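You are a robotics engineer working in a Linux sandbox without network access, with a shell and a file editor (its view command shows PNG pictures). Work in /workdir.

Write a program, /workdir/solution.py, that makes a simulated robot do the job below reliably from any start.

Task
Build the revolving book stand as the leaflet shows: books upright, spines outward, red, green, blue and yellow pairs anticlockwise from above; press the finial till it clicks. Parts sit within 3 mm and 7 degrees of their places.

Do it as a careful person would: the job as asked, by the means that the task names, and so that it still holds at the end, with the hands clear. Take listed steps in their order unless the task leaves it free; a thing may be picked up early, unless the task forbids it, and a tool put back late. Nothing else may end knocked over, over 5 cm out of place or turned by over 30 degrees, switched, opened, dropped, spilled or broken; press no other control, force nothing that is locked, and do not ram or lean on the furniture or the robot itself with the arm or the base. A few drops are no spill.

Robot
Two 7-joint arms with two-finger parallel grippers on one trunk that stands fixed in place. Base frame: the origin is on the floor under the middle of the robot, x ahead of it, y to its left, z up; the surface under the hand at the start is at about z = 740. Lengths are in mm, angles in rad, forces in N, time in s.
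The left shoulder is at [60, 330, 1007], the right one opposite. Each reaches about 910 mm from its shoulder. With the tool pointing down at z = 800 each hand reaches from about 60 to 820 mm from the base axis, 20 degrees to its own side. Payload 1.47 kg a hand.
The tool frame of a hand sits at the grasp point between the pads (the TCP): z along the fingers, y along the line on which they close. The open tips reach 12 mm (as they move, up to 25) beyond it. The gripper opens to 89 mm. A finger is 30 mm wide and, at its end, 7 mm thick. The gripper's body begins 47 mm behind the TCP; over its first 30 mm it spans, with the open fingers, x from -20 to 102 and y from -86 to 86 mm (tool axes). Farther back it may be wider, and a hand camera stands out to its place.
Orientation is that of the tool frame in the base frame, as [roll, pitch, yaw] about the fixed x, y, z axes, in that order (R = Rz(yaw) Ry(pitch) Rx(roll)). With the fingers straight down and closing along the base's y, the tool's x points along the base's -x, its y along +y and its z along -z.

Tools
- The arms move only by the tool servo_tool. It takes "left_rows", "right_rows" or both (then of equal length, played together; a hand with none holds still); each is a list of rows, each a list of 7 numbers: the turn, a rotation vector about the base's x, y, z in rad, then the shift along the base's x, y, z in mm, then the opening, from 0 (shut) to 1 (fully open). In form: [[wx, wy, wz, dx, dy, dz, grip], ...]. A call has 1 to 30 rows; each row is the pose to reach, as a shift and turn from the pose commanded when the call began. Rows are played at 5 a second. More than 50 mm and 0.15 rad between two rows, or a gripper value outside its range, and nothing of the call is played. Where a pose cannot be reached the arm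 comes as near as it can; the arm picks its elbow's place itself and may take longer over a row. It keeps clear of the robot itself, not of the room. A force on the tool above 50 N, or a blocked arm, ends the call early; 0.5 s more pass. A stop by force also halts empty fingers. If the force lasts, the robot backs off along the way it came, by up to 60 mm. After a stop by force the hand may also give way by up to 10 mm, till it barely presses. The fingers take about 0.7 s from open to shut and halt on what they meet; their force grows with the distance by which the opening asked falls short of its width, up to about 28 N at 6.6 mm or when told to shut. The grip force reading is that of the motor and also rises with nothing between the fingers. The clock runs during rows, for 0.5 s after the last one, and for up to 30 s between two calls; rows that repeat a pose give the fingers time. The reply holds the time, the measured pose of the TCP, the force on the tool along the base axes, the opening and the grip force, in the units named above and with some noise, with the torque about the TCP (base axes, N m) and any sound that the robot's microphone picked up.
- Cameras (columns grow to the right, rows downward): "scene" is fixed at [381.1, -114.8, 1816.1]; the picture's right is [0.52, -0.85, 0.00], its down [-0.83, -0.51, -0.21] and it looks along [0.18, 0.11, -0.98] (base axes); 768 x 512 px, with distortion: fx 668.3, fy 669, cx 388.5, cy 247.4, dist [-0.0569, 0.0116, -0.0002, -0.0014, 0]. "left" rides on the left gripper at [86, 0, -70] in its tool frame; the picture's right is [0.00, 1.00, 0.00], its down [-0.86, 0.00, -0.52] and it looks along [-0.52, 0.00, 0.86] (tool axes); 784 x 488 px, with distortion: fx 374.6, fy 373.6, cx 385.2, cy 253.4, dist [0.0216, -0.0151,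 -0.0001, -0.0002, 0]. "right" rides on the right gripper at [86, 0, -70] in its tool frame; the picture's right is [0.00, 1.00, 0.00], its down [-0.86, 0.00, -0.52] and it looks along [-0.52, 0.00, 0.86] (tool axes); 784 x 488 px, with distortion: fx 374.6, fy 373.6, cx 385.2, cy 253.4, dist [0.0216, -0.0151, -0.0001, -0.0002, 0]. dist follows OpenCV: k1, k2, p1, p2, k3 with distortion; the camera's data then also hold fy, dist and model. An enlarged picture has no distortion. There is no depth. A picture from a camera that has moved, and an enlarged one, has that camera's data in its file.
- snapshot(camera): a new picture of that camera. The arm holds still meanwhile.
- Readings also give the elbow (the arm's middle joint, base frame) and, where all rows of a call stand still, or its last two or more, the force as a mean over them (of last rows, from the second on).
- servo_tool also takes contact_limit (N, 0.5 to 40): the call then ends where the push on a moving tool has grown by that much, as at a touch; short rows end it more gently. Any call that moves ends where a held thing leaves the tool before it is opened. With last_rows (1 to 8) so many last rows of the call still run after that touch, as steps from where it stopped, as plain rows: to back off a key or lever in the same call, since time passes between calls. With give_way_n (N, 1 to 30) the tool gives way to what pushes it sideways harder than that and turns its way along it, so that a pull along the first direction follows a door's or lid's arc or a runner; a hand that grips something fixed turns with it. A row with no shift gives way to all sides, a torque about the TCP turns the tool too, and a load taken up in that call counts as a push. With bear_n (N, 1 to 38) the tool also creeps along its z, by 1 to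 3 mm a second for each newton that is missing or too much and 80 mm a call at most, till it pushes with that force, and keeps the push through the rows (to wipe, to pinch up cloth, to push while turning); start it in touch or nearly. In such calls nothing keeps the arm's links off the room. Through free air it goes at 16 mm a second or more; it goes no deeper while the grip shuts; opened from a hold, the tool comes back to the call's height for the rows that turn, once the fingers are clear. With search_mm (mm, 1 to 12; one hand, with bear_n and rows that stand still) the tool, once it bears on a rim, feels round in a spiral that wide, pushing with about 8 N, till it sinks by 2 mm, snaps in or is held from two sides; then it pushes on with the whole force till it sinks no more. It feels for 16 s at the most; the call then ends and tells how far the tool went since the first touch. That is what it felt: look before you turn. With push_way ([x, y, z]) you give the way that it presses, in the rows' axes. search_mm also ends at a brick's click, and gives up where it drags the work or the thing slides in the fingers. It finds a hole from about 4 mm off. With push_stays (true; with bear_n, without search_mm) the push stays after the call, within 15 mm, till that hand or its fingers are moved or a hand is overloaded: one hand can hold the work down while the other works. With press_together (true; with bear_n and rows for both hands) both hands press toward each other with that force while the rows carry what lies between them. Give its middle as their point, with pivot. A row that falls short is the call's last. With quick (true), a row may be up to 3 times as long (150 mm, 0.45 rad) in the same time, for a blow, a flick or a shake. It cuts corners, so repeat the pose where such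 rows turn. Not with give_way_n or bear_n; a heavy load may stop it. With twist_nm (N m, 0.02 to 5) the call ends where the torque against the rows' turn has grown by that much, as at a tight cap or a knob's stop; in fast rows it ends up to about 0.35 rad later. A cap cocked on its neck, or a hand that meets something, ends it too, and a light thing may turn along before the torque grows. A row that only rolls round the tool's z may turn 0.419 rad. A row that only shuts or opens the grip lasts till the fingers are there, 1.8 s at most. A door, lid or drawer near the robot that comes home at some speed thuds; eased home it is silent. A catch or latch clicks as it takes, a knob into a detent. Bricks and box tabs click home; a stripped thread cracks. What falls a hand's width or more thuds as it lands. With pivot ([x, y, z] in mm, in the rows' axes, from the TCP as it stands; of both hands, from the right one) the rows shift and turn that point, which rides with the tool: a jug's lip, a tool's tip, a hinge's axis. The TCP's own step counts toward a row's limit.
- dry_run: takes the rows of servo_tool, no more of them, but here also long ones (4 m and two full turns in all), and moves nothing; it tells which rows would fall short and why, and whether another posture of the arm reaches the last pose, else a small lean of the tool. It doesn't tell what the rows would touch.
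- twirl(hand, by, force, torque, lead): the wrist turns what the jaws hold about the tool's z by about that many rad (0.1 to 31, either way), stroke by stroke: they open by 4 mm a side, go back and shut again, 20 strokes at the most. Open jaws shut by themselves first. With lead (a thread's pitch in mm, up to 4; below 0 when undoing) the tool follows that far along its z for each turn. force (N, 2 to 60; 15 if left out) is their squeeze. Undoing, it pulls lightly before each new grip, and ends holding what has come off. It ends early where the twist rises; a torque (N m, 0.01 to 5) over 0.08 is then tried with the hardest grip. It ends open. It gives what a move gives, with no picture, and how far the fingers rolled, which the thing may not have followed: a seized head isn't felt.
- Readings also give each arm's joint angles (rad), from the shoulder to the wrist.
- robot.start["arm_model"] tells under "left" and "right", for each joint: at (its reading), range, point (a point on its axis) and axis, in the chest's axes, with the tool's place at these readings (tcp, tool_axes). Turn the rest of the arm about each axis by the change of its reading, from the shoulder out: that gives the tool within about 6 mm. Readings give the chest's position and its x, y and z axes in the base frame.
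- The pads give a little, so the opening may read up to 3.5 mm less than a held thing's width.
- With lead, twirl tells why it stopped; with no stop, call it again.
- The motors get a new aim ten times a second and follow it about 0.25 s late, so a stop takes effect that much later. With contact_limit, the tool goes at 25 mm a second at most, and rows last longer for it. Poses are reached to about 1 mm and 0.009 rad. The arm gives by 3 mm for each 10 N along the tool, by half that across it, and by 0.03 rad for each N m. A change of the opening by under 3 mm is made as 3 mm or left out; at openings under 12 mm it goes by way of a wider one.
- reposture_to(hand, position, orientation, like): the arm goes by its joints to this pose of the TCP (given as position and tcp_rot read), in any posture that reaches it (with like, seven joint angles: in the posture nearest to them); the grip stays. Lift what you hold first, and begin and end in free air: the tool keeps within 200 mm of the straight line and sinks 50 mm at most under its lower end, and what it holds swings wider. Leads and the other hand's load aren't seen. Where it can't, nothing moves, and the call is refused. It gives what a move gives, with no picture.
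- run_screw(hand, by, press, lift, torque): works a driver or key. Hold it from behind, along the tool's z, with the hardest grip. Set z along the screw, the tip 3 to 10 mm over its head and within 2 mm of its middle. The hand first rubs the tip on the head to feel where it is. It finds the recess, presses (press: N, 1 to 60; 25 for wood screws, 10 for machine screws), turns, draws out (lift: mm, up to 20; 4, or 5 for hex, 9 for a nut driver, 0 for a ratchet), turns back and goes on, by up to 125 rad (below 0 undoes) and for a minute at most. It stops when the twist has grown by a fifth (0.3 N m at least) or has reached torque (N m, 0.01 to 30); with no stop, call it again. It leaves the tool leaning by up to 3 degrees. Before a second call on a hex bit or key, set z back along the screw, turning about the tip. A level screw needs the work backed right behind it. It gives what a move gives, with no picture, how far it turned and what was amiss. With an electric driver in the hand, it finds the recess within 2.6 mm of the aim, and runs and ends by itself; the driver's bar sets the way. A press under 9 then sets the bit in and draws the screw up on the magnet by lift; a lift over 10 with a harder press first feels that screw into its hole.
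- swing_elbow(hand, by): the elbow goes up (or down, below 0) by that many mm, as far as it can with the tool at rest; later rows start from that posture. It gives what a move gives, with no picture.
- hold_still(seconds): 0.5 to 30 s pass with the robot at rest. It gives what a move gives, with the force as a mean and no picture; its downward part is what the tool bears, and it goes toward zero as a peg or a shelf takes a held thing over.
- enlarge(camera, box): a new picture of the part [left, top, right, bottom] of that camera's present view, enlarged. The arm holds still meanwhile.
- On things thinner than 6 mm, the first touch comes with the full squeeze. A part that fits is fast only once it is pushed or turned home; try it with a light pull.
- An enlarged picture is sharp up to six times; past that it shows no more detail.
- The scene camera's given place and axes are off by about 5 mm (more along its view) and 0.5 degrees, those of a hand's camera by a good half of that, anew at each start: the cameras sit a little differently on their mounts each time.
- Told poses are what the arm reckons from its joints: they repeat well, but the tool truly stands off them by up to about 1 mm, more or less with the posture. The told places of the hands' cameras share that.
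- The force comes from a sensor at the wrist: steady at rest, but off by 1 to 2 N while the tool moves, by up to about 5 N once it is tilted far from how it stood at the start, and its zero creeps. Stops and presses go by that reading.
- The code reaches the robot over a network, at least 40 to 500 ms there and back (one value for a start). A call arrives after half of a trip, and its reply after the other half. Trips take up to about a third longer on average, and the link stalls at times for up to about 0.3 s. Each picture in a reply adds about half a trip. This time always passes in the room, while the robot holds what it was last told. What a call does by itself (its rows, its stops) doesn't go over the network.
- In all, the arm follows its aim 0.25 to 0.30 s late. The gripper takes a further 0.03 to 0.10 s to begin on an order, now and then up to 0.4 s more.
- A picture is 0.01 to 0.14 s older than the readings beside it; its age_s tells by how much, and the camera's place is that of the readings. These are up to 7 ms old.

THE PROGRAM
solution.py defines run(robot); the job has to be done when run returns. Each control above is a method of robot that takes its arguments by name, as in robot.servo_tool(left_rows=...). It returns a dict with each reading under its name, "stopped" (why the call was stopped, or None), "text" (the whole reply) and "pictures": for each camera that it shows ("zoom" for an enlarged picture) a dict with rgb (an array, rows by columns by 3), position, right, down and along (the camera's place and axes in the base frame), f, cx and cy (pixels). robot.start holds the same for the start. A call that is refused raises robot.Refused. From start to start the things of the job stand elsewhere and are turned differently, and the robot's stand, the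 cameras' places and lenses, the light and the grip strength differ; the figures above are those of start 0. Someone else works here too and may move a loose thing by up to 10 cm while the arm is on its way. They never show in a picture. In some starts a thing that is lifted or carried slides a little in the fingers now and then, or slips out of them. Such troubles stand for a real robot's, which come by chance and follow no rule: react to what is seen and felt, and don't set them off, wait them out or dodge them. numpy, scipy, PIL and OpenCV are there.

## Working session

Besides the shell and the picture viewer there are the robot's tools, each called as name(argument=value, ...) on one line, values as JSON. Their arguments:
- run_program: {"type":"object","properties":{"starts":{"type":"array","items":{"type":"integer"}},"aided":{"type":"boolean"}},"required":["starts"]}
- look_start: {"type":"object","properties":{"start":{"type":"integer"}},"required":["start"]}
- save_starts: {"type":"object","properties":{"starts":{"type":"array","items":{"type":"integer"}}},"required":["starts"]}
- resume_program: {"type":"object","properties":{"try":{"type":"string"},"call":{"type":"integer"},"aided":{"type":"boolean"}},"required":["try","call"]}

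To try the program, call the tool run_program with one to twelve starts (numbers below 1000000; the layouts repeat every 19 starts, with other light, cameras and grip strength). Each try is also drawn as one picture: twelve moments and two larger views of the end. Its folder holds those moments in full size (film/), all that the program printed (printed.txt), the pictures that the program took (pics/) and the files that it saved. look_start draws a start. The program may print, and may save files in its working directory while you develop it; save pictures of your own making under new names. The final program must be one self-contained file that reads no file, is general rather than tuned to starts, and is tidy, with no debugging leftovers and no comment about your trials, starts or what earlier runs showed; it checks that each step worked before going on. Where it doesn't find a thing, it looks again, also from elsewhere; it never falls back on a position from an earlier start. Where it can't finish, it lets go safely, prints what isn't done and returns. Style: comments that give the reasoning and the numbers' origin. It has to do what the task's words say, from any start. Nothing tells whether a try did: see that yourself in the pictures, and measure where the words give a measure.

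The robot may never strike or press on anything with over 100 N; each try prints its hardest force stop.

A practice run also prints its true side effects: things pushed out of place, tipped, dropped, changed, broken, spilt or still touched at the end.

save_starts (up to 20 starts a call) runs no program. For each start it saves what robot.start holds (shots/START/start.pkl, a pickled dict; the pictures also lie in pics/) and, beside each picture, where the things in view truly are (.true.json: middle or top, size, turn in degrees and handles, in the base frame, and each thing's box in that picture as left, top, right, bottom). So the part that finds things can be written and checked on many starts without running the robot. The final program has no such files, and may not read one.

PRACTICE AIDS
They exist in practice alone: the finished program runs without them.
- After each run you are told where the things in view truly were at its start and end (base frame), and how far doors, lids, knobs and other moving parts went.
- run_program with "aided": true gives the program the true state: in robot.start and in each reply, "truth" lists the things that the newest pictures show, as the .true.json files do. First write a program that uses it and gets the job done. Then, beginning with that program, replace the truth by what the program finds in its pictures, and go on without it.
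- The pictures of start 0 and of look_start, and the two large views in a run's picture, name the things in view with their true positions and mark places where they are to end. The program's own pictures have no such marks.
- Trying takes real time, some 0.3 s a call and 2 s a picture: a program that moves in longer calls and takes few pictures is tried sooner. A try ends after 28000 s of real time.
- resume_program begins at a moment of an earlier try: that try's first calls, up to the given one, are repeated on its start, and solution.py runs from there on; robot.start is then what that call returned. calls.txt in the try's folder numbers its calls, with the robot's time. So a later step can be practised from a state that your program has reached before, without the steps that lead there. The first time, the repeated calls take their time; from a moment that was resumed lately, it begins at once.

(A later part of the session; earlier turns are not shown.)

View /workdir/dev/a.png

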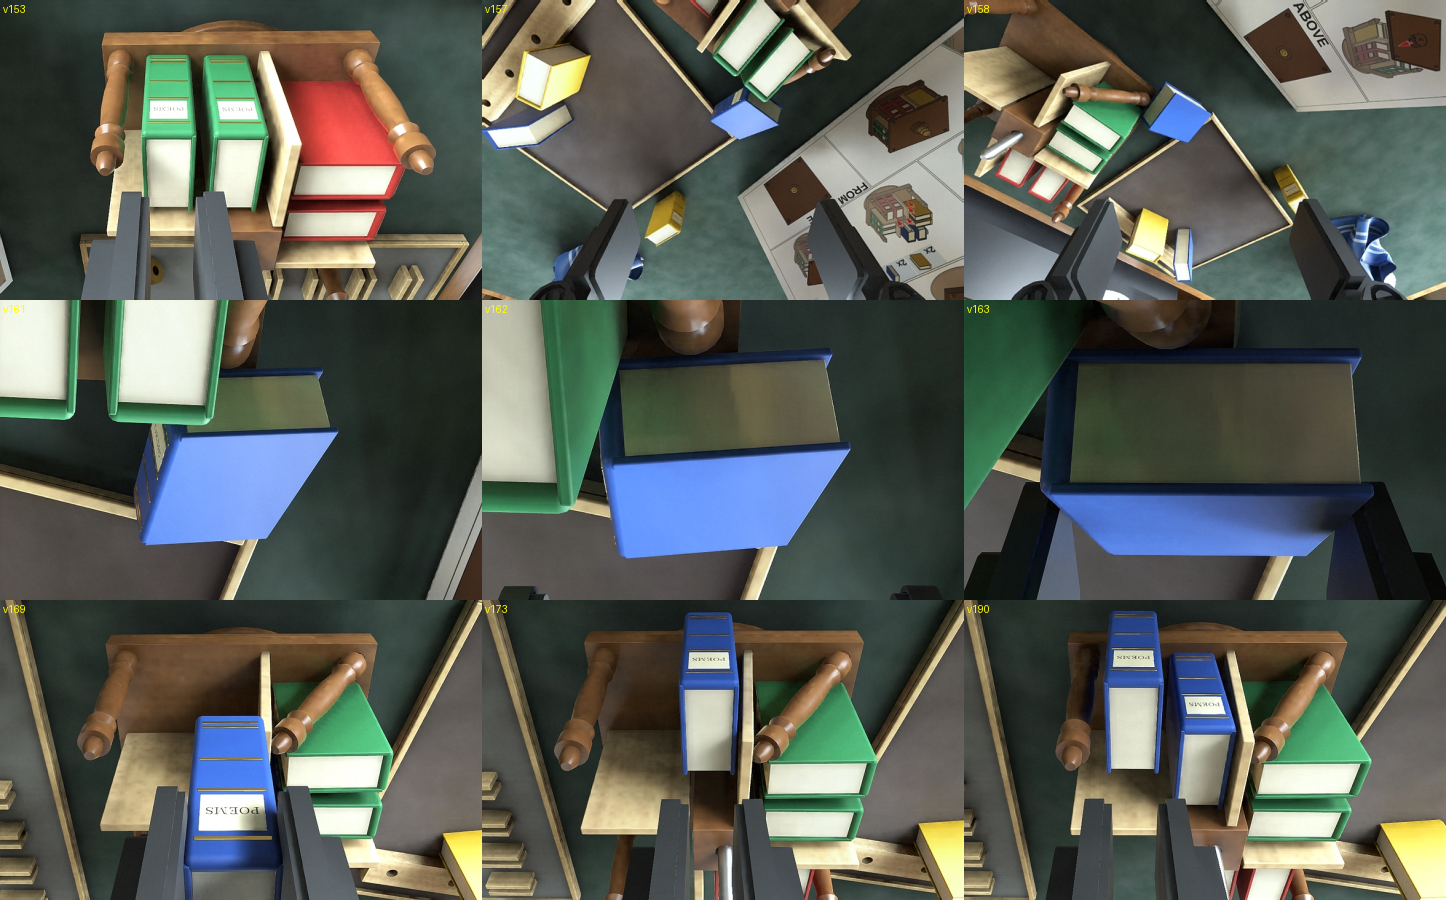

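```bash
cd /workdir; cat src/25_grasp.py; sed -n 1,270p src/30_bench.py
```

```text
# ---------------------------------------------------------------------------------------------
# Ways to take hold of things.
# ---------------------------------------------------------------------------------------------

# For a standing part: its width where it is gripped, the opening on the way there, and how high
# above its underside the fingertips end.
GRIPS = {FOOT: (8, 30, 105), RING: (36, 46, 1.2), LOWER_DECK: (31, 48, 70), PARTITION: (5, 17, 63),
         POST: (13, 28, 70), BOOK: (24, 33, 52), TOP_DECK: (36, 50, 9.5), FINIAL: (22, 31, 2)}
# The ribbed fingers do not fit between book and partition. So a book is held toward its spine,
# set down too far out (its middle still 6 mm inside the deck's edge) and then pushed in.
BOOK_GRIP, BOOK_OUT = 19.5, 24.0


class Grasp(Pose):
    """A pose of the tool round a thing. `cost` marks a second choice, and `set_tilt` is the tilt
    of the hand at which the thing can be set down again."""

    def __init__(self, tool, width, opening, cost=0.0, set_tilt=0.0):
        super().__init__(tool.p, tool.R)
        self.width, self.opening, self.cost, self.set_tilt = width, opening, cost, set_tilt


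def top_grasp(thing, heading, along=0.0, higher=0.0):
    """Fingers down along a standing thing; `heading` and `along` count from its own x."""
    width, opening, tips = GRIPS[thing.shape]
    return Grasp(thing.pose @ tool_pose([along, 0, tips + higher + tip_reach(width)], heading),
                 width, opening, cost=higher)


def plain_grasps(thing):
    ways = 24 if isinstance(thing.shape, Turned) else 4 if thing.shape in (LOWER_DECK, TOP_DECK) else 2
    return [top_grasp(thing, 2 * PI * k / ways) for k in range(ways) if thing.stands]


def book_grasps(book):
    return [top_grasp(book, heading, BOOK_GRIP, higher) for heading in (0, PI) for higher in (0, 8) if book.stands]


def post_grasps(post):
    """A post cannot be stood on the table, so one that has fallen goes into its hole with the hand tilted."""
    return plain_grasps(post) if post.pose.R[2, 2] > 0.99 else any_grasps(post, [(UP, 0), (-UP, 0)])


def finial_grasps(finial):
    """A lying finial is taken by its base with the bulb toward the camera, so that swinging the
    camera up stands it upright. Starting 0.26 rad backward keeps the palm off the top deck, and
    the fingers' edges end only 5.5 mm under the finial."""
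    if abs(finial.pose.R[2, 2] + FINIAL_DROOP) > 0.15:
        return plain_grasps(finial)
    level = finial.pose @ Pose([0, 0, 7], turn([0, -PI / 2 - FINIAL_DROOP, 0]))
    return [Grasp(level @ tool_pose([0, 0, 0], 0.0, -0.26) @ Pose([3, 0, -20.5]), *GRIPS[FINIAL][:2])]


def work_grasps(thing):
    """The grasps by which a part can be built in."""
    return {BOOK: book_grasps, POST: post_grasps, FINIAL: finial_grasps}.get(thing.shape, plain_grasps)(thing)


def ways_to_rest(thing):
    """Directions of a thing that may point up when it is put down, each with a cost."""
    if isinstance(thing.shape, Turned):
        lying = -np.eye(3)[0]
        return [(up, 0) for up in {RING: (UP, -UP), FINIAL: (UP, lying), POST: (lying,)}[thing.shape]]
    sideways = [(side * axis, 14) for axis in np.eye(3)[:2] for side in (1, -1)]
    return sideways + [(UP, 0), (-UP, 0 if thing.shape in SAME_UPSIDE_DOWN else 20)]


def pinch_face(shape, axis):
    """Points 1.5 mm apart, midway between the pads, where a pinch along one of its axes holds a part."""
    face = shape.middle + grid(*[[0] if k == axis else np.linspace(-size, size, int(size / 0.75) + 1)
                                 for k, size in enumerate(shape.size / 2)])
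    if isinstance(shape, Turned):
        radius = np.interp(face[:, 2], *shape.profile.T)
        face = face[(np.hypot(face[:, 0], face[:, 1]) < 2.5) & (radius > radius.max() - 0.6)]
    return face


def any_grasps(thing, rests=None):
    """Ways to pinch a thing however it lies, such that it can be put down in one of `rests`.
    Near the table the hand can tilt from 0.87 rad camera down to 1.2 rad camera up, so a pinch at one
    tilt and a release at another give the thing a quarter turn."""
    shape, grasps = thing.shape, plain_grasps(thing)
    if shape in BROAD:
        return grasps
    floor, cloud = thing.bottom + 1.2, thing.cloud
    pinches = list(enumerate(thing.pose.R.T))
    if isinstance(shape, Turned) and thing.stands:
        pinches = [(1, thing.pose.R @ turn_z(k * PI / 6)[:, 1]) for k in range(6)]
    for (axis, closing), side, tilt in itertools.product(pinches, (1, -1), (0, -0.45, 0.4, 0.75, 1.05)):
        closing, width = side * closing, shape.size[axis]
        if width > 75 or abs(closing[2]) > 0.72:
            continue
        down = unit(closing * closing[2] - UP)
        across = np.cross(closing, down)
        R = np.c_[across, closing, down] @ turn([0, tilt, 0])
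        ups = [(cost, thing.pose.R @ up) for up, cost in rests or ways_to_rest(thing)]
        ways = [(cost, np.arctan2(up @ R[:, 0], -up @ R[:, 2]), up) for cost, up in ups if abs(up @ closing) < 0.01]
        ways = [(cost + 2 * abs(then - 0.15), then, up) for cost, then, up in ways if -0.87 < then < 1.2]
        if not ways:
            continue
        cost, set_tilt, up = min(ways, key=lambda way: way[0])
        face = thing.pose(pinch_face(shape, axis))
        pads = box_corners(((-15, -width / 2 - 11, -38), (15, width / 2 + 11, 0))) @ R.T
        for along, depth in itertools.product((0, -6, 6, -12, 12, -20, 20), (7, 19, 31)):
            # The fingertips' lowest corner goes `depth` under the face's top, but not into the floor.
            tips = face.mean(0) + along * across + 15 * np.clip(2 * tilt, -1, 1) * R[:, 0]
            tips = tips + down * ((face @ down).min() + depth - ((tips + pads) @ down).max())
            tips = tips + down / down[2] * max(floor - (tips + pads)[:, 2].min(), 0)
            x, _, z = ((face - tips) @ R).T
            held = face[(abs(x) < 15) & (z < 0) & (z > -38)]
            if len(held) >= 8 and ((tips + pads) @ up).min() > (cloud @ up).min() + 0.8:
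                shaky = 25 / np.sqrt(len(held)) + 0.1 * norm(held.mean(0) - thing.middle) + 2 * abs(tilt)
                grasps.append(Grasp(Pose(tips - tip_reach(width) * R[:, 2], R), width, width + 9, cost + shaky, set_tilt))
    return grasps
# ---------------------------------------------------------------------------------------------
# The workbench: what stands where, and taking things up.
# ---------------------------------------------------------------------------------------------

# Where the TCP goes (x, y, heading) for the pictures that cover each arm's half of the table.
LOOKOUTS = {"left": [(330, 290, -0.4), (400, 20, 0.3), (580, 130, 0.0), (520, 330, -1.5)],
            "right": [(330, -480, 0.4), (330, -200, -0.3), (600, -250, 0.0), (530, -520, 1.5)]}
FINDERS = {FOOT: find_foot, LOWER_DECK: find_lower_deck, TOP_DECK: find_top_deck, PARTITION: find_partitions,
           RING: find_ring, FINIAL: find_finial, BOOK: find_books, POST: find_posts}
PARTS_OF = {"left": list(FINDERS)[:6], "right": list(FINDERS)[6:]}
KIT = ([(shape, None) for shape in [FOOT, RING, LOWER_DECK, TOP_DECK, FINIAL] + [PARTITION, POST] * 4]
       + [(BOOK, cover) for cover in PAIRS * 2])
# The support of a fit from which a thing counts as seen, and the least that will do with other signs.
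SEEN, FAINT = 0.45, 0.27


def rest(thing, eye):
    """Pictures tell lean and distance least well, so a thing that is nearly level at nearly the
    height of a known surface is put there, along the line of sight. Posts lean in their rack."""
    racked = thing.shape is POST and thing.stands
    if norm(thing.slant) < 0.035 and not racked:
        thing.turn_by(thing.slant)
    above = min((thing.bottom - level for level in (TABLE, TRAY + 2 * racked, DECK_SEAT + PLATE)), key=abs)
    if abs(above) < 4:
        way = thing.middle - eye
        thing.pose = thing.pose.shifted(-above * way / way[2])


class Bench:
    def __init__(self, robot):
        self.robot, self.left, self.right = robot, Hand(robot, "left"), Hand(robot, "right")
        self.loose, self.built = [], []
        self.overviews = {"left": [], "right": []}
        self.table = None
        self.deck = None                    # the uppermost deck that is on the spindle
        self.working = self.trying = None   # the arm at work, and the pose it is going for
        # Within one step: where a lost part may well be, poses that failed, places that proved empty.
        self.hints, self.tried, self.doubted = [], [], []

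    @property
    def spindle(self):
        hubs = [self.deck] if self.deck else self.loose_ones(FOOT)
        return at_height(hubs[0].pose.p, TABLE) if hubs else np.zeros(3)

    def loose_ones(self, shape, cover=None):
        return [thing for thing in self.loose if thing.shape is shape and cover in (None, thing.cover)]

    def others(self, *things):
        return [other for other in self.loose + self.built if other not in things]

    def obstacles(self, *ignored):
        return np.vstack([thing.cloud for thing in self.others(*ignored) + self.table.fixtures])

    def missing(self):
        return list((Counter(KIT) - Counter((thing.shape, thing.cover) for thing in self.others())).elements())

    def use(self, hand):
        """Only one arm works at a time; the other waits at its own side of the table."""
        if self.working not in (None, hand):
            self.park(self.working)
        self.working = hand

    def park(self, hand):
        hand.travel(tool_pose([300, 570 * hand.sign, 1060], 0.0))

    # ----- Looking -----

    def fit(self, thing, views, shift, rise, lean, yaw, guess=None):
        """Fits a thing whose place, height, lean and yaw are known to about these amounts."""
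        guess = thing.at(guess or thing.pose)
        spread = np.sqrt(np.square([[shift, shift, rise], [lean, lean, yaw]]) @ guess.pose.R ** 2).ravel()
        spread[5] *= not isinstance(thing.shape, Turned)
        near = [other for other in self.others(thing, self.working.thing) if norm(other.middle - guess.middle) < 170]
        return best_fit(thing.shape, guess.pose, views, spread, thing.shape.middle, near)

    def recognise(self, thing, views, doubt=3.0, fallen=False):
        """Fits a thing that is known to within `doubt` mm and returns the support."""
        guesses, lean, yaw = [thing.pose], 0.015 if thing.shape in (POST, PARTITION) else 0.004, 0.015 * doubt
        if fallen or norm(thing.slant) > 0.03:
            lean = yaw = 0.1 if fallen else yaw
        if thing.shape is FINIAL and not fallen:
            # It is too small to tell from afar which way round it lies.
            floor = at_height(thing.middle, thing.bottom)
            guesses, yaw = guesses + [upright(floor)] + [lying_finial(floor, k * PI / 3) for k in range(6)], 0.35
        fit = max((self.fit(thing, views, doubt, 3, lean, yaw, guess) for guess in guesses), key=lambda f: f.support)
        if fit.support > FAINT:
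            thing.pose = fit.pose
            thing.simplify()
        return fit.support

    def read_book(self, book, views):
        """Tells a book's cover, turns its pose the right way round and up, and returns the support.
        Glare can wash a cover out, so what is known of the book holds unless the views gainsay it."""
        screens, lean, ways = self.others(book), 0.004 if norm(book.slant) < 0.03 else 0.03, []
        trust = 0.08 if book.cover else 0
        book.cover = cover_of(book, views, screens)
        if not book.cover:
            return 0.0
        for way, bonus in ((book.at(book.pose), trust), (book.at(book.pose @ BOOK_REVERSED), 0)):
            if label_is_low(way, views, screens):
                way.turn_by([PI, 0, 0])
            fit = self.fit(book, views, 1.5, 2, lean, 0.03, way.pose)
            ways.append((fit.support + 0.3 * spine_evidence(book.at(fit.pose), views, screens) + bonus, fit))
        fit = max(ways, key=lambda pair: pair[0])[1]
        book.pose = fit.pose
        return fit.support

    def take_stock(self, views, shapes, fallen=False):
        """Looks for the missing things of these shapes: places that fit by colour, then by outline."""
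        for shape in shapes:
            wanted = [cover for kind, cover in self.missing() if kind is shape]
            if not wanted:
                continue
            plan = Plan(views, self.others() + self.table.boards, self.table.area)
            trials = [(score, pose, False) for score, pose in FINDERS[shape](plan)]
            trials += [(0.55, hint.pose, False) for hint in self.hints + self.table.racked if hint.shape is shape]
            for cover in set(wanted) if fallen else []:
                rivals = {other for _, other in self.missing()} - {cover, None}
                trials += [(score, pose, True) for score, pose in find_fallen(
                    Thing(shape, Pose(), cover), views, self.others() + self.table.fixtures, rivals, self.table.area)]
            rated = []
            for score, pose, anyhow in trials:
                thing = Thing(shape, pose)
                if not self.taken(thing):
                    support = self.recognise(thing, views, 3, anyhow)
                    if shape is BOOK and anyhow and support > FAINT:
                        support = self.read_book(thing, views)
                        support -= cloth_evidence(thing, views, self.others()) if thing.cover == "blue" else 0
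                    # One view alone is easily fooled, as by a tray's rim seen end on.
                    score += support - 0.3 * max(1.8 - sum(view.sees(thing.cloud).mean() for view in views), 0)
                    score -= 0.15 * sum(norm(place - thing.middle) < 10 for place in self.doubted)
                    if support > FAINT and score > 1.0:
                        rated.append((score, thing))
            found = []
            for _, thing in sorted(rated, key=lambda pair: -pair[0]):
                if len(found) < len(wanted) and not self.taken(thing) and self.possible(thing):
                    found.append(thing)
                    self.loose.append(thing)
            for book in found if shape is BOOK else []:
                self.read_book(book, views)
                if not book.cover or sum(thing.cover == book.cover for thing in self.others()) > 2:
                    self.loose.remove(book)

    def taken(self, thing):
        """Whether a supposed thing is only a known one over again, or a drawing on the leaflet."""
        return (any(distances(thing.middle[None], board.cloud)[0] < 8 for board in self.table.boards)
                or any(norm(thing.middle - other.middle) < 20 and FOOT not in (other.shape, thing.shape)
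                       for other in self.others()))

    def possible(self, thing):
        """Whether a thing can truly be there: not sunk into the table or into another part."""
        cloud = thing.cloud
        return (thing.bottom > TABLE - 7 and (thing.stands or thing.shape not in BROAD)
                and sum((gaps_to(cloud, other.pose, other.shape.boxes) == 0).mean() for other in self.others(thing)) < 0.15)

    def restock(self, views, things, shapes, fallen):
        """Checks that these things are still where they were, and looks for those that are not."""
        for thing in things:
            if self.recognise(thing, views) < SEEN:
                self.loose.remove(thing)
        self.take_stock(views, shapes, fallen)

    def survey(self, hand, attempt=0):
        """Looks over an arm's half of the table, on later attempts from other places."""
        self.use(hand)
        aside = turn_z(2.4 * attempt)[:, 1] * 50 * (attempt > 1)
        views = []
        for x, y, heading in LOOKOUTS[hand.side]:
            lookout = tool_pose(aside + [x, y, 1070], heading, CAMERA_TILT)
            if not views and not self.overviews[hand.side]:
                hand.straighten(lookout)
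            hand.travel(lookout, opening=0)
            views.append(hand.look())
        hand.balance = np.median([view.felt_balance() for view in views], axis=0)
        self.overviews[hand.side] = views
        self.review(hand, attempt > 0)

    def review(self, hand, fallen=False):
        """Lists what an arm's overviews show: its own parts, or after a mishap any that are missing."""
        self.table = Table(self.overviews["left"] + self.overviews["right"])
        own = PARTS_OF[hand.side]
        self.restock(self.overviews[hand.side], [thing for thing in self.loose if thing.shape in own],
                     FINDERS if fallen else own, fallen)

    def look_round(self, hand, place, attempt=0):
        """Looks at a place from four sides, and finds out afresh what lies there."""
        views, points = [], self.obstacles()
        headings = np.array([-2.3, -0.77, 0.77, 2.3]) + 0.45 * np.sin(2.4 * attempt)
        for heading in hand.bearing(place) + headings * (1 if hand.wrist() < 0 else -1):
            # The place shows between the open fingers, which hide only the far corners.
            tool = tool_pose(at_height(place, 960) + 40 * turn_z(heading)[:, 0], heading)
            with suppress(OutOfReach):
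                self.view_from(hand, points, tool, FULL_OPENING)
            views.append(hand.look())
        if self.deck and norm((self.spindle - place)[:2]) < 220:
            self.see_stand(views)
        self.restock(views, [thing for thing in self.loose if norm((thing.middle - place)[:2]) < 140], FINDERS, True)

    def see_stand(self, views):
        """Measures the deck, which turns freely on its ring, with all that is on it; True if seen."""
        def likeness(pose):
            parts = [thing.at(pose @ thing.seat) for thing in self.built if thing.seat]
            return sum(np.r_[0, view.shows(part.colours[-1], part.cloud[part.cloud[:, 2] > TOP_SEAT - 35])].mean()
                       + Fit(part.shape, part.pose, [view], np.zeros(6)).support for part in parts for view in views)

        fit = self.fit(self.deck, views, 0.8, 0.5, 0.004, 0.04)
        pose = fit.pose
        if fit.support < 0.6:
            fit = max((self.fit(self.deck, views, 3, 0.5, 0.004, 0.08, self.deck.pose @ upright([0, 0, 0], yaw))
                       for yaw in np.arange(-0.7, 0.71, 0.14)), key=lambda fit: fit.support)
            # The deck looks the same after a quarter turn, but what stands on it does not.
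            pose = max((fit.pose @ upright([0, 0, 0], k * PI / 2) for k in range(4)),
                       key=lambda pose: likeness(pose) - 0.3 * pose.angle_to(self.deck.pose))
        if fit.support < SEEN:
            return False
        self.deck.pose = pose
        for thing in self.built:
            if thing.seat:
                thing.pose = pose @ thing.seat
        return True

    def view_from(self, hand, points, tool, opening):
        """Travels to a pose for a picture, drawing back from the leaflet if need be."""
        tool = hand.lifted(hand.within_reach(tool))
        while clearance(points, tool, opening) < 20:
            tool = tool.shifted([-10, 0, 5])
        hand.travel(tool, opening=opening)

    def calibrate_on(self, hand, deck):
        """Looks at the lower deck from four sides and from one step back."""
        self.use(hand)
        bearing, height = hand.bearing(deck.pose.p), max(deck.pose.p[2] + 190, CROSSING + 25)
        fits = []
        for heading, back in ((-2.2, 0), (-0.7, 0), (0, 100), (0.8, 0), (2.3, 0)):
            place = at_height(deck.pose.p, height + back / 4) - back * turn_z(bearing)[:, 0]
            hand.travel(tool_pose(place, bearing + heading), opening=48)
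            fits.append(self.fit(deck, [hand.look()], 5, 4, 0.01, 0.04))
            if fits[-1].support < 0.65:
                raise Trouble("the lower deck is not where it was seen")
            deck.pose = fits[-1].pose
        deck.pose, misfit = calibrate(hand, fits, DECK_SEAT if self.deck else TRAY)
        if misfit > 1.0:
            hand.mount = Pose()
            raise Trouble("the views of the lower deck disagree")

    # ----- Taking things up and putting them down -----

    def failures(self, tool, within):
        return sum(norm(tool.p - other.p) < within and tool.angle_to(other) < 0.4 for other in self.tried)

    def rate_grasps(self, hand, grasps, points, least_room=1.5):
        """Those grasps that have room and have not failed twice, the best first, with their worth."""
        rated = []
        for grasp in grasps:
            room, tries = hand.room(points, grasp, grasp.opening), self.failures(grasp, 12)
            if room > least_room and tries < 2:
                rated.append((min(room, 12) + 4 * min(room, 2.5) - grasp.cost - 6 * tries - hand.strain(grasp)
                              - 1.2 * abs(hand.wrist(grasp) - hand.wrist()), grasp))
        return sorted(rated, key=lambda pair: -pair[0])

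    def choose(self, hand, thing, grasps):
        """Settles on a grasp; True if it is one of `grasps`, not just one to move the thing by."""
        points = self.obstacles(thing)
        wanted = self.rate_grasps(hand, grasps(thing), points)
        rated = wanted or self.rate_grasps(hand, any_grasps(thing), points, 0.5)
        self.trying = hand.best_of(rated, 20) if rated else None
        return bool(wanted)

    def lost(self, thing):
        self.loose.remove(thing)
```

```bash
cd /workdir; cat src/16_find.py
```

```text
# ---------------------------------------------------------------------------------------------
# Finding things anywhere on the table. Colour masks are laid out as plans at the height of a
# part's top; only what truly lies at that height coincides in pictures from several places.
# ---------------------------------------------------------------------------------------------

# Points, from a book's middle, on the three sides that show its pages.
PAGES = np.vstack([grid((-18, 0, 17), (-6, 6), (-35, 35)), grid((-25,), (-6, 6), (-28, 0, 28))])


class Plan:
    """A grid over all of the table that the arms reach; rows run along x."""

    CELL, LOW, SHAPE = 1.5, np.array([190.0, -760.0]), (506, 880)

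    def __init__(self, views, screens=(), area=1):
        self.views, self.area = views, area
        self.clear = [view.clear_of(screens) for view in views]

    @classmethod
    def place(cls, cells):
        return cls.LOW + cls.CELL * np.asarray(cells)

    @classmethod
    def warp(cls, view, z):
        """The map from cells at a height to a view's pixels."""
        return view.K @ view.camera.R.T @ np.c_[[0, cls.CELL, 0], [cls.CELL, 0, 0], at_height(cls.LOW, z) - view.camera.p]

    def stack(self, colour, heights):
        """For each view: where the colour shows at all these heights, and where that is in sight."""
        least = np.array([np.min([cv2.warpPerspective(np.dstack([view.mask(colour), clear]), self.warp(view, z),
                                                      self.SHAPE[::-1], flags=cv2.INTER_LINEAR | cv2.WARP_INVERSE_MAP)
                                  for z in heights], axis=0) for view, clear in zip(self.views, self.clear)])
        return least[..., 0] * least[..., 1], least[..., 1]

    def layer(self, colour, *heights):
        """The share of the views that show the colour; what only one view covers counts less."""
        shown, seen = self.stack(colour, heights)
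        return shown.sum(0) / np.maximum(seen.sum(0), 1.7)

    def match(self, terms, radius, yaws=(0.0,)):
        """The best score and yaw in each cell. A term is a layer and a function of x and y in the
        part's frame that tells where the layer should be set and where it should not."""
        half = int(radius / self.CELL)
        x, y = np.mgrid[-half:half + 1, -half:half + 1] * self.CELL
        best, best_yaw = np.full(self.SHAPE, -9.0, np.float32), np.zeros(self.SHAPE)
        for yaw in yaws:
            score, (c, s) = 0, (np.cos(yaw), np.sin(yaw))
            for layer, pattern in terms:
                inside, outside = pattern(c * x + s * y, c * y - s * x)
                kernel = (inside / inside.sum() - outside / outside.sum()) / len(terms)
                score = score + cv2.filter2D(layer, -1, kernel.astype(np.float32), borderType=cv2.BORDER_CONSTANT)
            best_yaw[score > best] = yaw
            best = np.maximum(best, score)
        return best, best_yaw

    def peaks(self, matches, least, apart, most):
        """The best scores with their poses; `matches` holds a match for each height of rest."""
        levels = list(matches)
        scores = np.array([matches[z][0] for z in levels]) * self.area
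        rows, columns = np.indices(self.SHAPE)
        found = []
        while len(found) < most and scores.max() > least:
            level, i, j = np.unravel_index(scores.argmax(), scores.shape)
            place, yaw = at_height(self.place((i, j)), levels[level]), matches[levels[level]][1][i, j]
            found.append((float(scores.max()), upright(place, yaw)))
            scores[:, np.hypot(rows - i, columns - j) < apart / self.CELL] = -9
        return found


def disc(radius, gap, rim):
    return lambda x, y: (np.hypot(x, y) < radius, abs(np.hypot(x, y) - radius - gap - rim / 2) < rim / 2)


def oblong(half_x, half_y, gap, rim):
    def pattern(x, y):
        out = np.maximum(abs(x) - half_x, abs(y) - half_y)
        return out < 0, (out > gap) & (out < gap + rim)
    return pattern


def corner_holes(x, y):
    return disc(4, 2, 3)(abs(x) - HOLE_AT, abs(y) - HOLE_AT)


def slots(x, y):
    four = [oblong(25, 2.5, 2, 4)(a - SLOT_AT[0], b - SLOT_AT[1]) for a, b in ((x, y), (y, -x), (-x, -y), (-y, x))]
    return np.any(four, axis=0)


def find_foot(plan):
    return plan.peaks({TABLE: plan.match([(plan.layer("wood", TABLE + 10), disc(68, 4, 9))], 84)}, 0.45, 80, 2)


def find_deck(plan, thickness, levels, marks):
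    matches = {}
    for z in levels:
        dark = plan.layer("dark", z + thickness)
        terms = [(plan.layer("wood", z + thickness), oblong(74, 74, 3, 6))] + [(dark, mark) for mark in marks]
        matches[z] = plan.match(terms, 118, np.radians(np.arange(-45, 45, 2.5)))
    return plan.peaks(matches, 0.3, 100, 3)


def find_lower_deck(plan):
    return find_deck(plan, PLATE, [TRAY - 3, DECK_SEAT], [corner_holes, slots])


def find_top_deck(plan):
    return find_deck(plan, TOP_PLATE, [TRAY - 3, POST_TIPS], [corner_holes])


def find_ring(plan):
    return plan.peaks({z: plan.match([(plan.layer("brass", z + RING_HEIGHT), disc(17, 3, 4))], 26)
                       for z in (TABLE, TRAY, TABLE + FOOT_HEIGHT)}, 0.35, 25, 4)


def find_finial(plan):
    return plan.peaks({z: plan.match([(plan.layer("brass", z + 11), disc(11, 9, 5))], 27)
                       for z in (TABLE, TRAY)}, 0.25, 25, 8)


def find_partitions(plan):
    layer = plan.layer("pale", *(TRAY + np.array([15, 40, 65, 87])))
    return plan.peaks({TRAY: plan.match([(layer, oblong(25, 2.3, 3, 6))], 38, np.radians(np.arange(0, 180, 4)))},
                      0.35, 30, 6)


def find_posts(plan):
    layer = plan.layer("wood", *(TRAY + np.array([16, 35, 55, 75, 90])))
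    return plan.peaks({TRAY + 2: plan.match([(layer, disc(5, 5, 6))], 18)}, 0.4, 25, 6)


def find_books(plan):
    return plan.peaks({z: plan.match([(plan.layer("white", z + 69), oblong(22, 9.5, 1.5, 4))], 34,
                                     np.radians(np.arange(0, 180, 5))) for z in (TABLE, TRAY)}, 0.4, 24, 12)


def votes_map(view, colour, known, rivals, area):
    """1 where a picture shows a colour that no known thing accounts for, -1 where it does not, and
    0 where that tells nothing, as a known thing or one of the `rivals` colours may be in front."""
    on_table = cv2.warpPerspective(area, Plan.warp(view, TABLE), view.size)
    unclaimed = view.clear_of([thing for thing in known if {colour, "any"} & set(thing.colours)])
    absent = 1 - np.max([view.mask(name) for name in {colour, *rivals}], axis=0)
    votes = view.mask(colour) * unclaimed * on_table - absent * view.clear_of(known)
    return np.pad(cv2.GaussianBlur(votes, (0, 0), 2)[1:-1, 1:-1], 1)


def patches(thing):
    """A thing's colours, each with points about its middle that show it, the ways these face, and
    how much it says to see that colour. Pages in shade are as grey as the tray."""
    shape = thing.shape
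    if shape is not BOOK:
        points = 0.9 * (shape.cloud[Fit.DICE.permutation(len(shape.cloud))[:50]] - shape.middle)
        return [(shape.colour, points, 0 * points, 1)]
    bound = np.vstack([grid((-21, -7, 7, 21), (-12, 12), (-31, -10, 10, 31)), grid((25,), (-8, 8), (-31, 0, 31))])
    return [(colour, points, np.trunc(points / (25, 12, 35)), worth)
            for colour, points, worth in ((thing.cover, bound, 1), ("grey", PAGES, 0.4))]


def halo_of(shape):
    """Points about a shape's middle that lie 12 mm outside it."""
    return grid(*[(-1, 0, 1)] * 3)[::2] * (shape.size / 2 + 12)


def find_fallen(thing, views, known, rivals, area):
    """Poses of a thing that may lie anyhow: it has to fill, and stay inside, its colour's patch in
    every view. Random poses are tried where the patches meet, and the best are bred on."""
    parts, dice = patches(thing), Fit.DICE
    maps = [[worth * votes_map(view, colour, known, rivals, area) for colour, _, _, worth in parts]
            for view in views]
    halo = halo_of(thing.shape)

    def votes(view, layer, points):
        u, v = np.clip(view.project(points.reshape(-1, 3)) + 0.5, 0, np.subtract(view.size, 1)).astype(int).T
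        return layer[v, u].reshape(points.shape[:-1])

    def rate(middles, turns):
        total = count = spill = 0
        for view, layers in zip(views, maps):
            eyes = np.einsum("ni,nij->nj", view.camera.p - middles, turns)
            for layer, (_, points, normals, _) in zip(layers, parts):
                facing = eyes @ normals.T >= 40 * abs(normals).sum(1)
                total += (votes(view, layer, middles[:, None] + points @ turns.transpose(0, 2, 1)) * facing).sum(1)
                count += facing.sum(1)
            spill += np.maximum(votes(view, layers[0], middles[:, None] + halo @ turns.transpose(0, 2, 1)), 0).mean(1)
        sunk = np.maximum(TABLE - middles[:, 2] - (turns[:, 2] @ parts[0][1].T).min(1), 0)
        return total / count - 0.5 * spill / len(views) - 0.02 * sunk

    cells = Plan.place(4 * np.argwhere(area[::4, ::4]))
    space = np.vstack([np.c_[cells, np.full(len(cells), TABLE + z)] for z in (4, 12, 22, 34, 47, 65, 90, 125)])
    cast = np.array([[votes(view, layer, space) for layer in layers] for view, layers in zip(views, maps)], float)
    promise = np.maximum(cast.max(1).sum(0) - 0.7, 0) ** 3 * (cast[:, 0].max(0) > 0.5)
    if not promise.any():
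        return []
    count = 6000
    squarely = Rotation.create_group("O").as_matrix()[dice.integers(24, size=count)]
    turns = turn(dice.normal(size=(count, 3)) * dice.random((count, 1)) ** 2) @ turn(
        UP * dice.uniform(0, 2 * PI, (count, 1))) @ squarely
    middles = dice.choice(space, count, p=promise / promise.sum())
    scores, found = rate(middles, turns), []
    for _ in range(30):
        middle, R = middles[scores.argmax()], turns[scores.argmax()]
        # Later picks are steered toward other places.
        scores[scores.argmax()] = -9
        scores -= 0.02 * (np.linalg.norm(middles - middle, axis=1) < 40)
        for size in (1, 1, 0.7, 0.5, 0.35, 0.25, 0.15, 0.1):
            steps = np.vstack([np.zeros(6), dice.normal(size=(100, 6))]) * size
            brood = middle + 7 * steps[:, :3], turn(0.25 * steps[:, 3:]) @ R
            rated = rate(*brood)
            middle, R = (trials[rated.argmax()] for trials in brood)
        found.append((rated.max(), Pose(middle - R @ thing.shape.middle, R)))
    kept = []
    for score, pose in sorted(found, key=lambda pair: -pair[0]):
        middle = pose(thing.shape.middle)
        if score > 0.1 and sum(norm(other(thing.shape.middle) - middle) < 100 for _, other in kept) < 10:
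            # Colour leaves the lean open by some 20 degrees, and most things end flat on a face.
            flat = nudged(pose, np.r_[0, 0, 0, thing.at(pose).slant], thing.shape.middle)
            kept += [(0.4 + 0.5 * score, pose), (0.4 + 0.5 * score, flat)]
    return kept[:24]


def shown_on(thing, name, points, views, screens):
    """The mean of a mask over those of a thing's own points that are in sight; NaN if few are."""
    shown = np.concatenate([view.shows(name, thing.pose(points), [thing, *screens]) for view in views])
    return shown.mean() if len(shown) > 5 else np.nan


def cover_of(book, views, screens):
    """A cover's face takes on the tint of its neighbours, so its edges count as much."""
    faces = grid(np.linspace(-20, 20, 9), (-11.7, 11.7), (20, 35, 45, 55, 62))
    edges = np.vstack([grid(np.linspace(-20, 20, 9), (-11.2, 11.2), (0, 70)),
                       grid((-25.1,), (-11.2, 11.2), np.linspace(5, 65, 9))])
    share, cover = max((np.nansum([shown_on(book, name, points, views, screens) for points in (faces, edges)])
                        + 0.35 * (name == book.cover), name) for name in PAIRS)
    return cover if share > 0.3 else None


def cloth_evidence(book, views, screens):
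    """The blue cloth has a book's colour and edges enough, but that colour also shows all round it
    and where the pages would be. On a book it shows at under a fifth and a half of those points."""
    return sum(np.fmax(shown_on(book, book.cover, points + BOOK.middle, views, screens) - usual, 0)
               for points, usual in ((halo_of(BOOK), 0.2), (PAGES * (1, 0.2, 1), 0.5)))


def spine_evidence(book, views, screens):
    """Above zero if the +x end is the spine: that end is bound in the covers' colour, while the
    other shows the pages. Both are sampled equally far from the pages' middle at x = -1.1.
    A book that lies flat shows its ends too slantwise to tell."""
    end = np.vstack([grid((23.6, 24.4, 25.2), np.linspace(-6, 6, 7), (69.7 if book.pose.R[2, 2] > 0 else 0.3,)),
                     grid((26.3,), np.linspace(-6, 6, 5), (5, 31, 39, 65))])
    spine, fore = (shown_on(book, book.cover, end * (side, 1, 1) - (1.1, 0, 0), views, screens) for side in (1, -1))
    return (np.nan_to_num(spine, nan=0.4) - np.nan_to_num(fore, nan=0.4)) * (1 - abs(book.pose.R[2, 1]))


def label_is_low(book, views, screens):
    """The label is 0.8 to 1.3 lighter than the spine, on the scale of the "paper" map."""
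    low, middle, high = (shown_on(book, "paper", grid((25.2,), np.linspace(-6, 6, 5), z + np.linspace(-4, 4, 4)),
                                  views, screens) for z in (18, 35, 52))
    return low > middle + 0.35 and low > high + 0.35


def lying_finial(middle, yaw):
    """The finial on its side; `middle` is on the surface."""
    return upright(middle, yaw) @ Pose([-14, 0, 12.4], turn([0, PI / 2 + FINIAL_DROOP, 0]))


def leaflet_foot(x, y):
    out = np.maximum(-x, abs(y) - 211)
    return (out < 0) & (x < 50), (out > 3) & (out < 20) & (x < 50)


class Table:
    """What stays put: the top's extent, and the leaflet's board and the two trays, each of which
    leaves an oblong gap of its own size in the felt."""

    def __init__(self, views):
        plan = Plan(views)
        felt = plan.stack("felt", [TABLE])[0].max(0)
        self.felt = np.uint8(cv2.medianBlur(felt, 5) > 0.5)
        wide = cv2.erode(np.uint8(plan.layer("felt", TABLE) > 0.5), np.ones((15, 15), np.uint8))
        hull = cv2.convexHull(cv2.findNonZero(cv2.dilate(wide, np.ones((21, 21), np.uint8))))
        self.area = cv2.fillConvexPoly(np.zeros(Plan.SHAPE, np.float32), hull, 1)
        self.fixtures, gaps = [], self.area * (1 - felt)
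        for shape in (LEAFLET, *TRAYS):
            pattern, lean = (leaflet_foot, LEAFLET_LEAN) if shape is LEAFLET else (oblong(*shape.size[:2] / 2, 2, 8), 0)
            match = plan.match([(gaps, pattern)], 242, np.radians(np.arange(-21, 22, 1.5)))
            for _, pose in plan.peaks({TABLE: match}, 0.5, 100, 1):
                self.fixtures.append(Thing(shape, pose @ Pose(R=turn([0, lean, 0]))))
                cells = (self.fixtures[-1].cloud[:, :2] - Plan.LOW) / Plan.CELL
                cv2.fillConvexPoly(gaps, cv2.convexHull(np.int32(cells[:, ::-1])), 0)
        self.boards = [fixture for fixture in self.fixtures if fixture.shape is LEAFLET]
        self.racked = [Thing(shape, fixture.pose @ seat) for fixture in self.fixtures
                       for shape, seat in RACKED.get(fixture.shape, [])]

    def spots(self, foot=None):
        """Places 6 mm apart, and how far each is from anything but bare felt. Wherever the foot has
        stood there is felt under it."""
        places = Plan.place(np.dstack(np.indices(Plan.SHAPE)))
        if foot:
            self.felt |= np.linalg.norm(places - foot.pose.p[:2], axis=2) < 75
        bare = cv2.distanceTransform(np.pad(self.felt[1:-1, 1:-1], 1), cv2.DIST_L2, 5)[::4, ::4].ravel() * Plan.CELL
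        return np.c_[places[::4, ::4].reshape(-1, 2), np.full(len(bare), TABLE)], bare
```

```bash
cd /workdir; cat dev/off.py; sed -n '/^class Thing/,$p' src/12_shapes.py; sed -n 128,133p src/12_shapes.py; sed -n '/^def finger_boxes/,/^class\|^def distances/p' src/10_base.py | head -50; sed -n '/    def room/,/^    def [a-z_]*(self.*):$/p;/    def draw_out/,/^    def [a-z_]*(self.*):$/p' src/20_hand.py; cat dev/t_part.py
```

```text
import sys,pickle,glob,time; sys.path.insert(0,'/workdir/dev')
from sol import *; from mont import mont
np.set_printoptions(precision=2,suppress=True,linewidth=170)
CAM=Pose([86,0,-70],np.array([[0,1,0],[-np.cos(.5431),0,-np.sin(.5431)],[-np.sin(.5431),0,np.cos(.5431)]]).T)
class FH:
    def __init__(s): s.mount=Pose(); s.balance=np.ones(3); s.opening=0; s.pose=Pose(); s.thing=None
def mkview(pic,h=None,opening=0):
    h=h or FH(); h.opening=opening; v=View(pic,h); v.tool=v.told@CAM.inverse(); return v
def overlay(v,items,k=1,crop=None):
    img=cv2.resize(v.rgb,None,fx=k,fy=k,interpolation=cv2.INTER_CUBIC); U=[]
    for shape,pose in items:
        X=pose(shape.outline(pose.inverse()(v.camera.p))[:,:3]); X=X[v.sees(X)]
        for u in v.project(X):
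            U.append(u); cv2.circle(img,tuple(np.round(((u+.5)*k-.5)*16).astype(int).tolist()),12,(255,0,255),-1,cv2.LINE_AA,4)
    if crop and U:
        c=((np.min(U,0)+np.max(U,0))/2*k).astype(int); x,y=np.clip(c-crop//2,0,np.array(img.shape[1::-1])-crop); img=img[y:y+crop,x:x+crop]
    return img
def score(samples,pose,views,sig=0.2):
    """mean edge strength near samples (callable eye->samples)"""
    tot=[]
    for v in views:
        class S: outline=staticmethod(samples)
        e=Edges(S,pose,v,np.zeros(6),np.zeros(3),())
        w=np.hypot(.6,sig*v.K[0,0]/norm(pose.p-v.camera.p))
        if len(e.points): tot.append((e.strengths/(1+(e.offsets/w)**2)).max(1))
    return np.concatenate(tot).mean()
import sol
SH={s.name:s for s in vars(sol).values() if isinstance(s,Shape)}
class Dump:
    def __init__(s,run):
        s.dir=glob.glob('/workdir/runs/'+(run if 'start' in run else run+'_*'))[0]
        d=pickle.load(open(s.dir+'/dump.pkl','rb')); s.views,s.fits=d['views'],d['fits']; s.h={}; s.d=d
        for k in d['mount']: s.h[k]=FH(); s.h[k].mount=Pose(*d['mount'][k]); s.h[k].balance=d['balance'][k]; s.h[k].side=k
    def view(s,i):
        e=s.views[i]; h=s.h[e['side']]; h.pose=Pose(*e['tool']); h.opening=e['opening']; h.thing=e.get('load') and Thing(SH[e['load'][0]],Pose(*e['load'][1:]))
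        return View(dict(e['pic'],rgb=cv2.imdecode(e['jpg'],1)),h)
    def args(s,k):
        f=s.fits[k]
        return dict(shape=SH[f['shape']],guess=Pose(*f['guess']),views=[s.view(i) for i in f['views']],spread=f['spread'],about=f['about'],screens=[Thing(SH[n],Pose(p,R)) for n,p,R in f['screens']])
def crop(v,shape,pose,size):
    X=pose(shape.outline(pose.inverse()(v.camera.p))[:,:3]); X=X[v.sees(X)]; U=v.project(X)
    if not len(U): return cv2.resize(v.rgb,(size,size))
    c=(U.min(0)+U.max(0))/2; k=size/((U.max(0)-U.min(0)).max()*1.15+10)
    img=cv2.warpAffine(v.rgb,np.array([[k,0,size/2-k*c[0]],[0,k,size/2-k*c[1]]]),(size,size),flags=cv2.INTER_CUBIC)
    for u in (U-c)*k+size/2: cv2.circle(img,tuple(np.round(u*16).astype(int).tolist()),12,(255,0,255),-1,cv2.LINE_AA,4)
    return img
class Thing:
    """A part and where it was last seen or put."""

    def __init__(self, shape, pose, cover=None):
        self.shape, self.pose, self.cover = shape, pose, cover
        self.home = None    # where it was last taken from
        self.seat = None    # its pose on the lower deck, once it is there

    def at(self, pose):
        return Thing(self.shape, pose, self.cover)

    @property
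    def colours(self):
        return [self.shape.colour, self.cover] if self.cover else [self.shape.colour]

    @property
    def cloud(self):
        return self.pose(self.shape.cloud)

    @property
    def middle(self):
        return self.pose(self.shape.middle)

    @property
    def bottom(self):
        return self.cloud[:, 2].min()

    @property
    def top(self):
        return self.cloud[:, 2].max()

    @property
    def stands(self):
        return self.pose.R[2, 2] > 0.85

    @property
    def slant(self):
        """The turn, in its own axes, that would lay it flat on its lowest face."""
        up = self.pose.R[2]
        return np.cross(np.sign(up) * (abs(up) == abs(up).max()), up)

    def turn_by(self, vector):
        self.pose = nudged(self.pose, np.r_[0, 0, 0, vector], self.shape.middle)

    def simplify(self):
        """Of poses that look alike, takes the one with z upward and, for a turned part, y level."""
        if self.shape in SAME_UPSIDE_DOWN and self.pose.R[2, 2] < -0.1:
            self.turn_by([0, PI, 0])
        if isinstance(self.shape, Turned) and not self.stands:
            self.turn_by([0, 0, np.arctan2(-self.pose.R[2, 1], -self.pose.R[2, 0])])

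    def __str__(self):
        return f"{self.cover} {self.shape.name}" if self.cover else self.shape.name
POST = Turned("post", "wood",
              [(0, 2), (4, 3.9), (8, 3.9), (8.01, 6.7), (17, 6.7), (19, 4.8), (22, 6.3), (26, 4.6), (42, 6.2),
               (54, 6.2), (70, 4.7), (75, 6.3), (79, 4.8), (81, 6.7), (89, 6.7), (89.01, 3.9), (94, 3.9),
               (98.2, 2.2)],
              [(8.01, 6.7, 30), (89, 6.7, 36), (98.2, 2.2, 16)], [((-6.5, -6.5, 0), (6.5, 6.5, 98))], 2.5)
FINIAL = Turned("finial", "brass", [(0, 11), (13, 11), (15.5, 5.8), (21, 9.7), (24, 9.9), (31, 4)],
    def room(self, points, tool, opening):
        """The least margin of a pose, up to 15 mm: to these points, the table, and the arm's limits."""
        own = tool.inverse()(points)
        near = np.vstack([points[((own > (-68, -101, -315)) & (own < (125, 101, 40))).all(1)], np.zeros(3)])
        return min(15, clearance(near, tool, opening), lowest(tool, BODY_BOXES) - TRAY,
                   self.spare_reach(tool) - 4, 50 * (2.95 - abs(self.wrist(tool))))

    def rows(self, poses):
    def draw_out(self, way, idle_force, idle_twist):
        """Lifts the load in short steps. Twisted by half a degree, a part binds in its rack and would
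        take the tray along, so the hand yields whenever it bears 2 N more than the part's weight."""
        start, thing = self.aim, self.thing
        for _ in range(14):
            pull, risen = self.force - idle_force, (self.aim.p - start.p) @ way
            if -pull[2] > WEIGHTS.get(thing.shape, 0.5) + 2:
                self.go(Pose(self.aim.p - min(risen, 5) * way + at_height(0.2 * pull, 0),
                             turn_z(0.004 * np.sign(self.twist - idle_twist)) @ self.aim.R))
            elif risen < 22:
                self.go(self.aim.shifted(way * (4 + risen)), speed=60)
            else:
                return
        self.feel(start, 15, WEIGHTS.get(thing.shape, 0.5) + 12)
        self.release()
        raise Trouble(f"the {thing} is stuck")

    def release(self, opening=None):
from off import *
import re
# lean of the four partitions in every view of the deck
D=Dump(sys.argv[1]); last=None
for k,f in enumerate(D.fits):
    if f['shape']!='lower deck' or f['support']<0.6 or len(f['views'])>1 or D.views[f['views'][0]]['call']<int(sys.argv[2]): continue
    if D.views[f['views'][0]].get('load') and len(sys.argv)<4: continue
    v=D.view(f['views'][0]); deck=Pose(*f['pose']); scr=[Thing(SH[n],Pose(p,R)) for n,p,R in f['screens']]+[Thing(LOWER_DECK,deck)]; s=''
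    for side in range(4):
        g=deck@on_side(side,PARTITION_SEAT)
        fs=[best_fit(PARTITION,nudged(g,[0,0,0,a,0,0],(0,0,4.5)),[v],np.array([.4,.4,.3,.008,.008,.01]),(0,0,4),[t for t in scr if norm(t.pose.p-g.p)>10]) for a in (.07,0,-.07)]; ft=max(fs,key=lambda f:f.support)
        s+=' | %4.1f %2.0f %2.0f %2.0f'%(g.inverse()(ft.pose([0,0,89]))[1],*[f.support*99 for f in fs])
    print(D.views[f['views'][0]]['call'],deck.inverse()(v.camera.p)[:2].round(),'%.1f'%np.degrees(deck.yaw),s)
```

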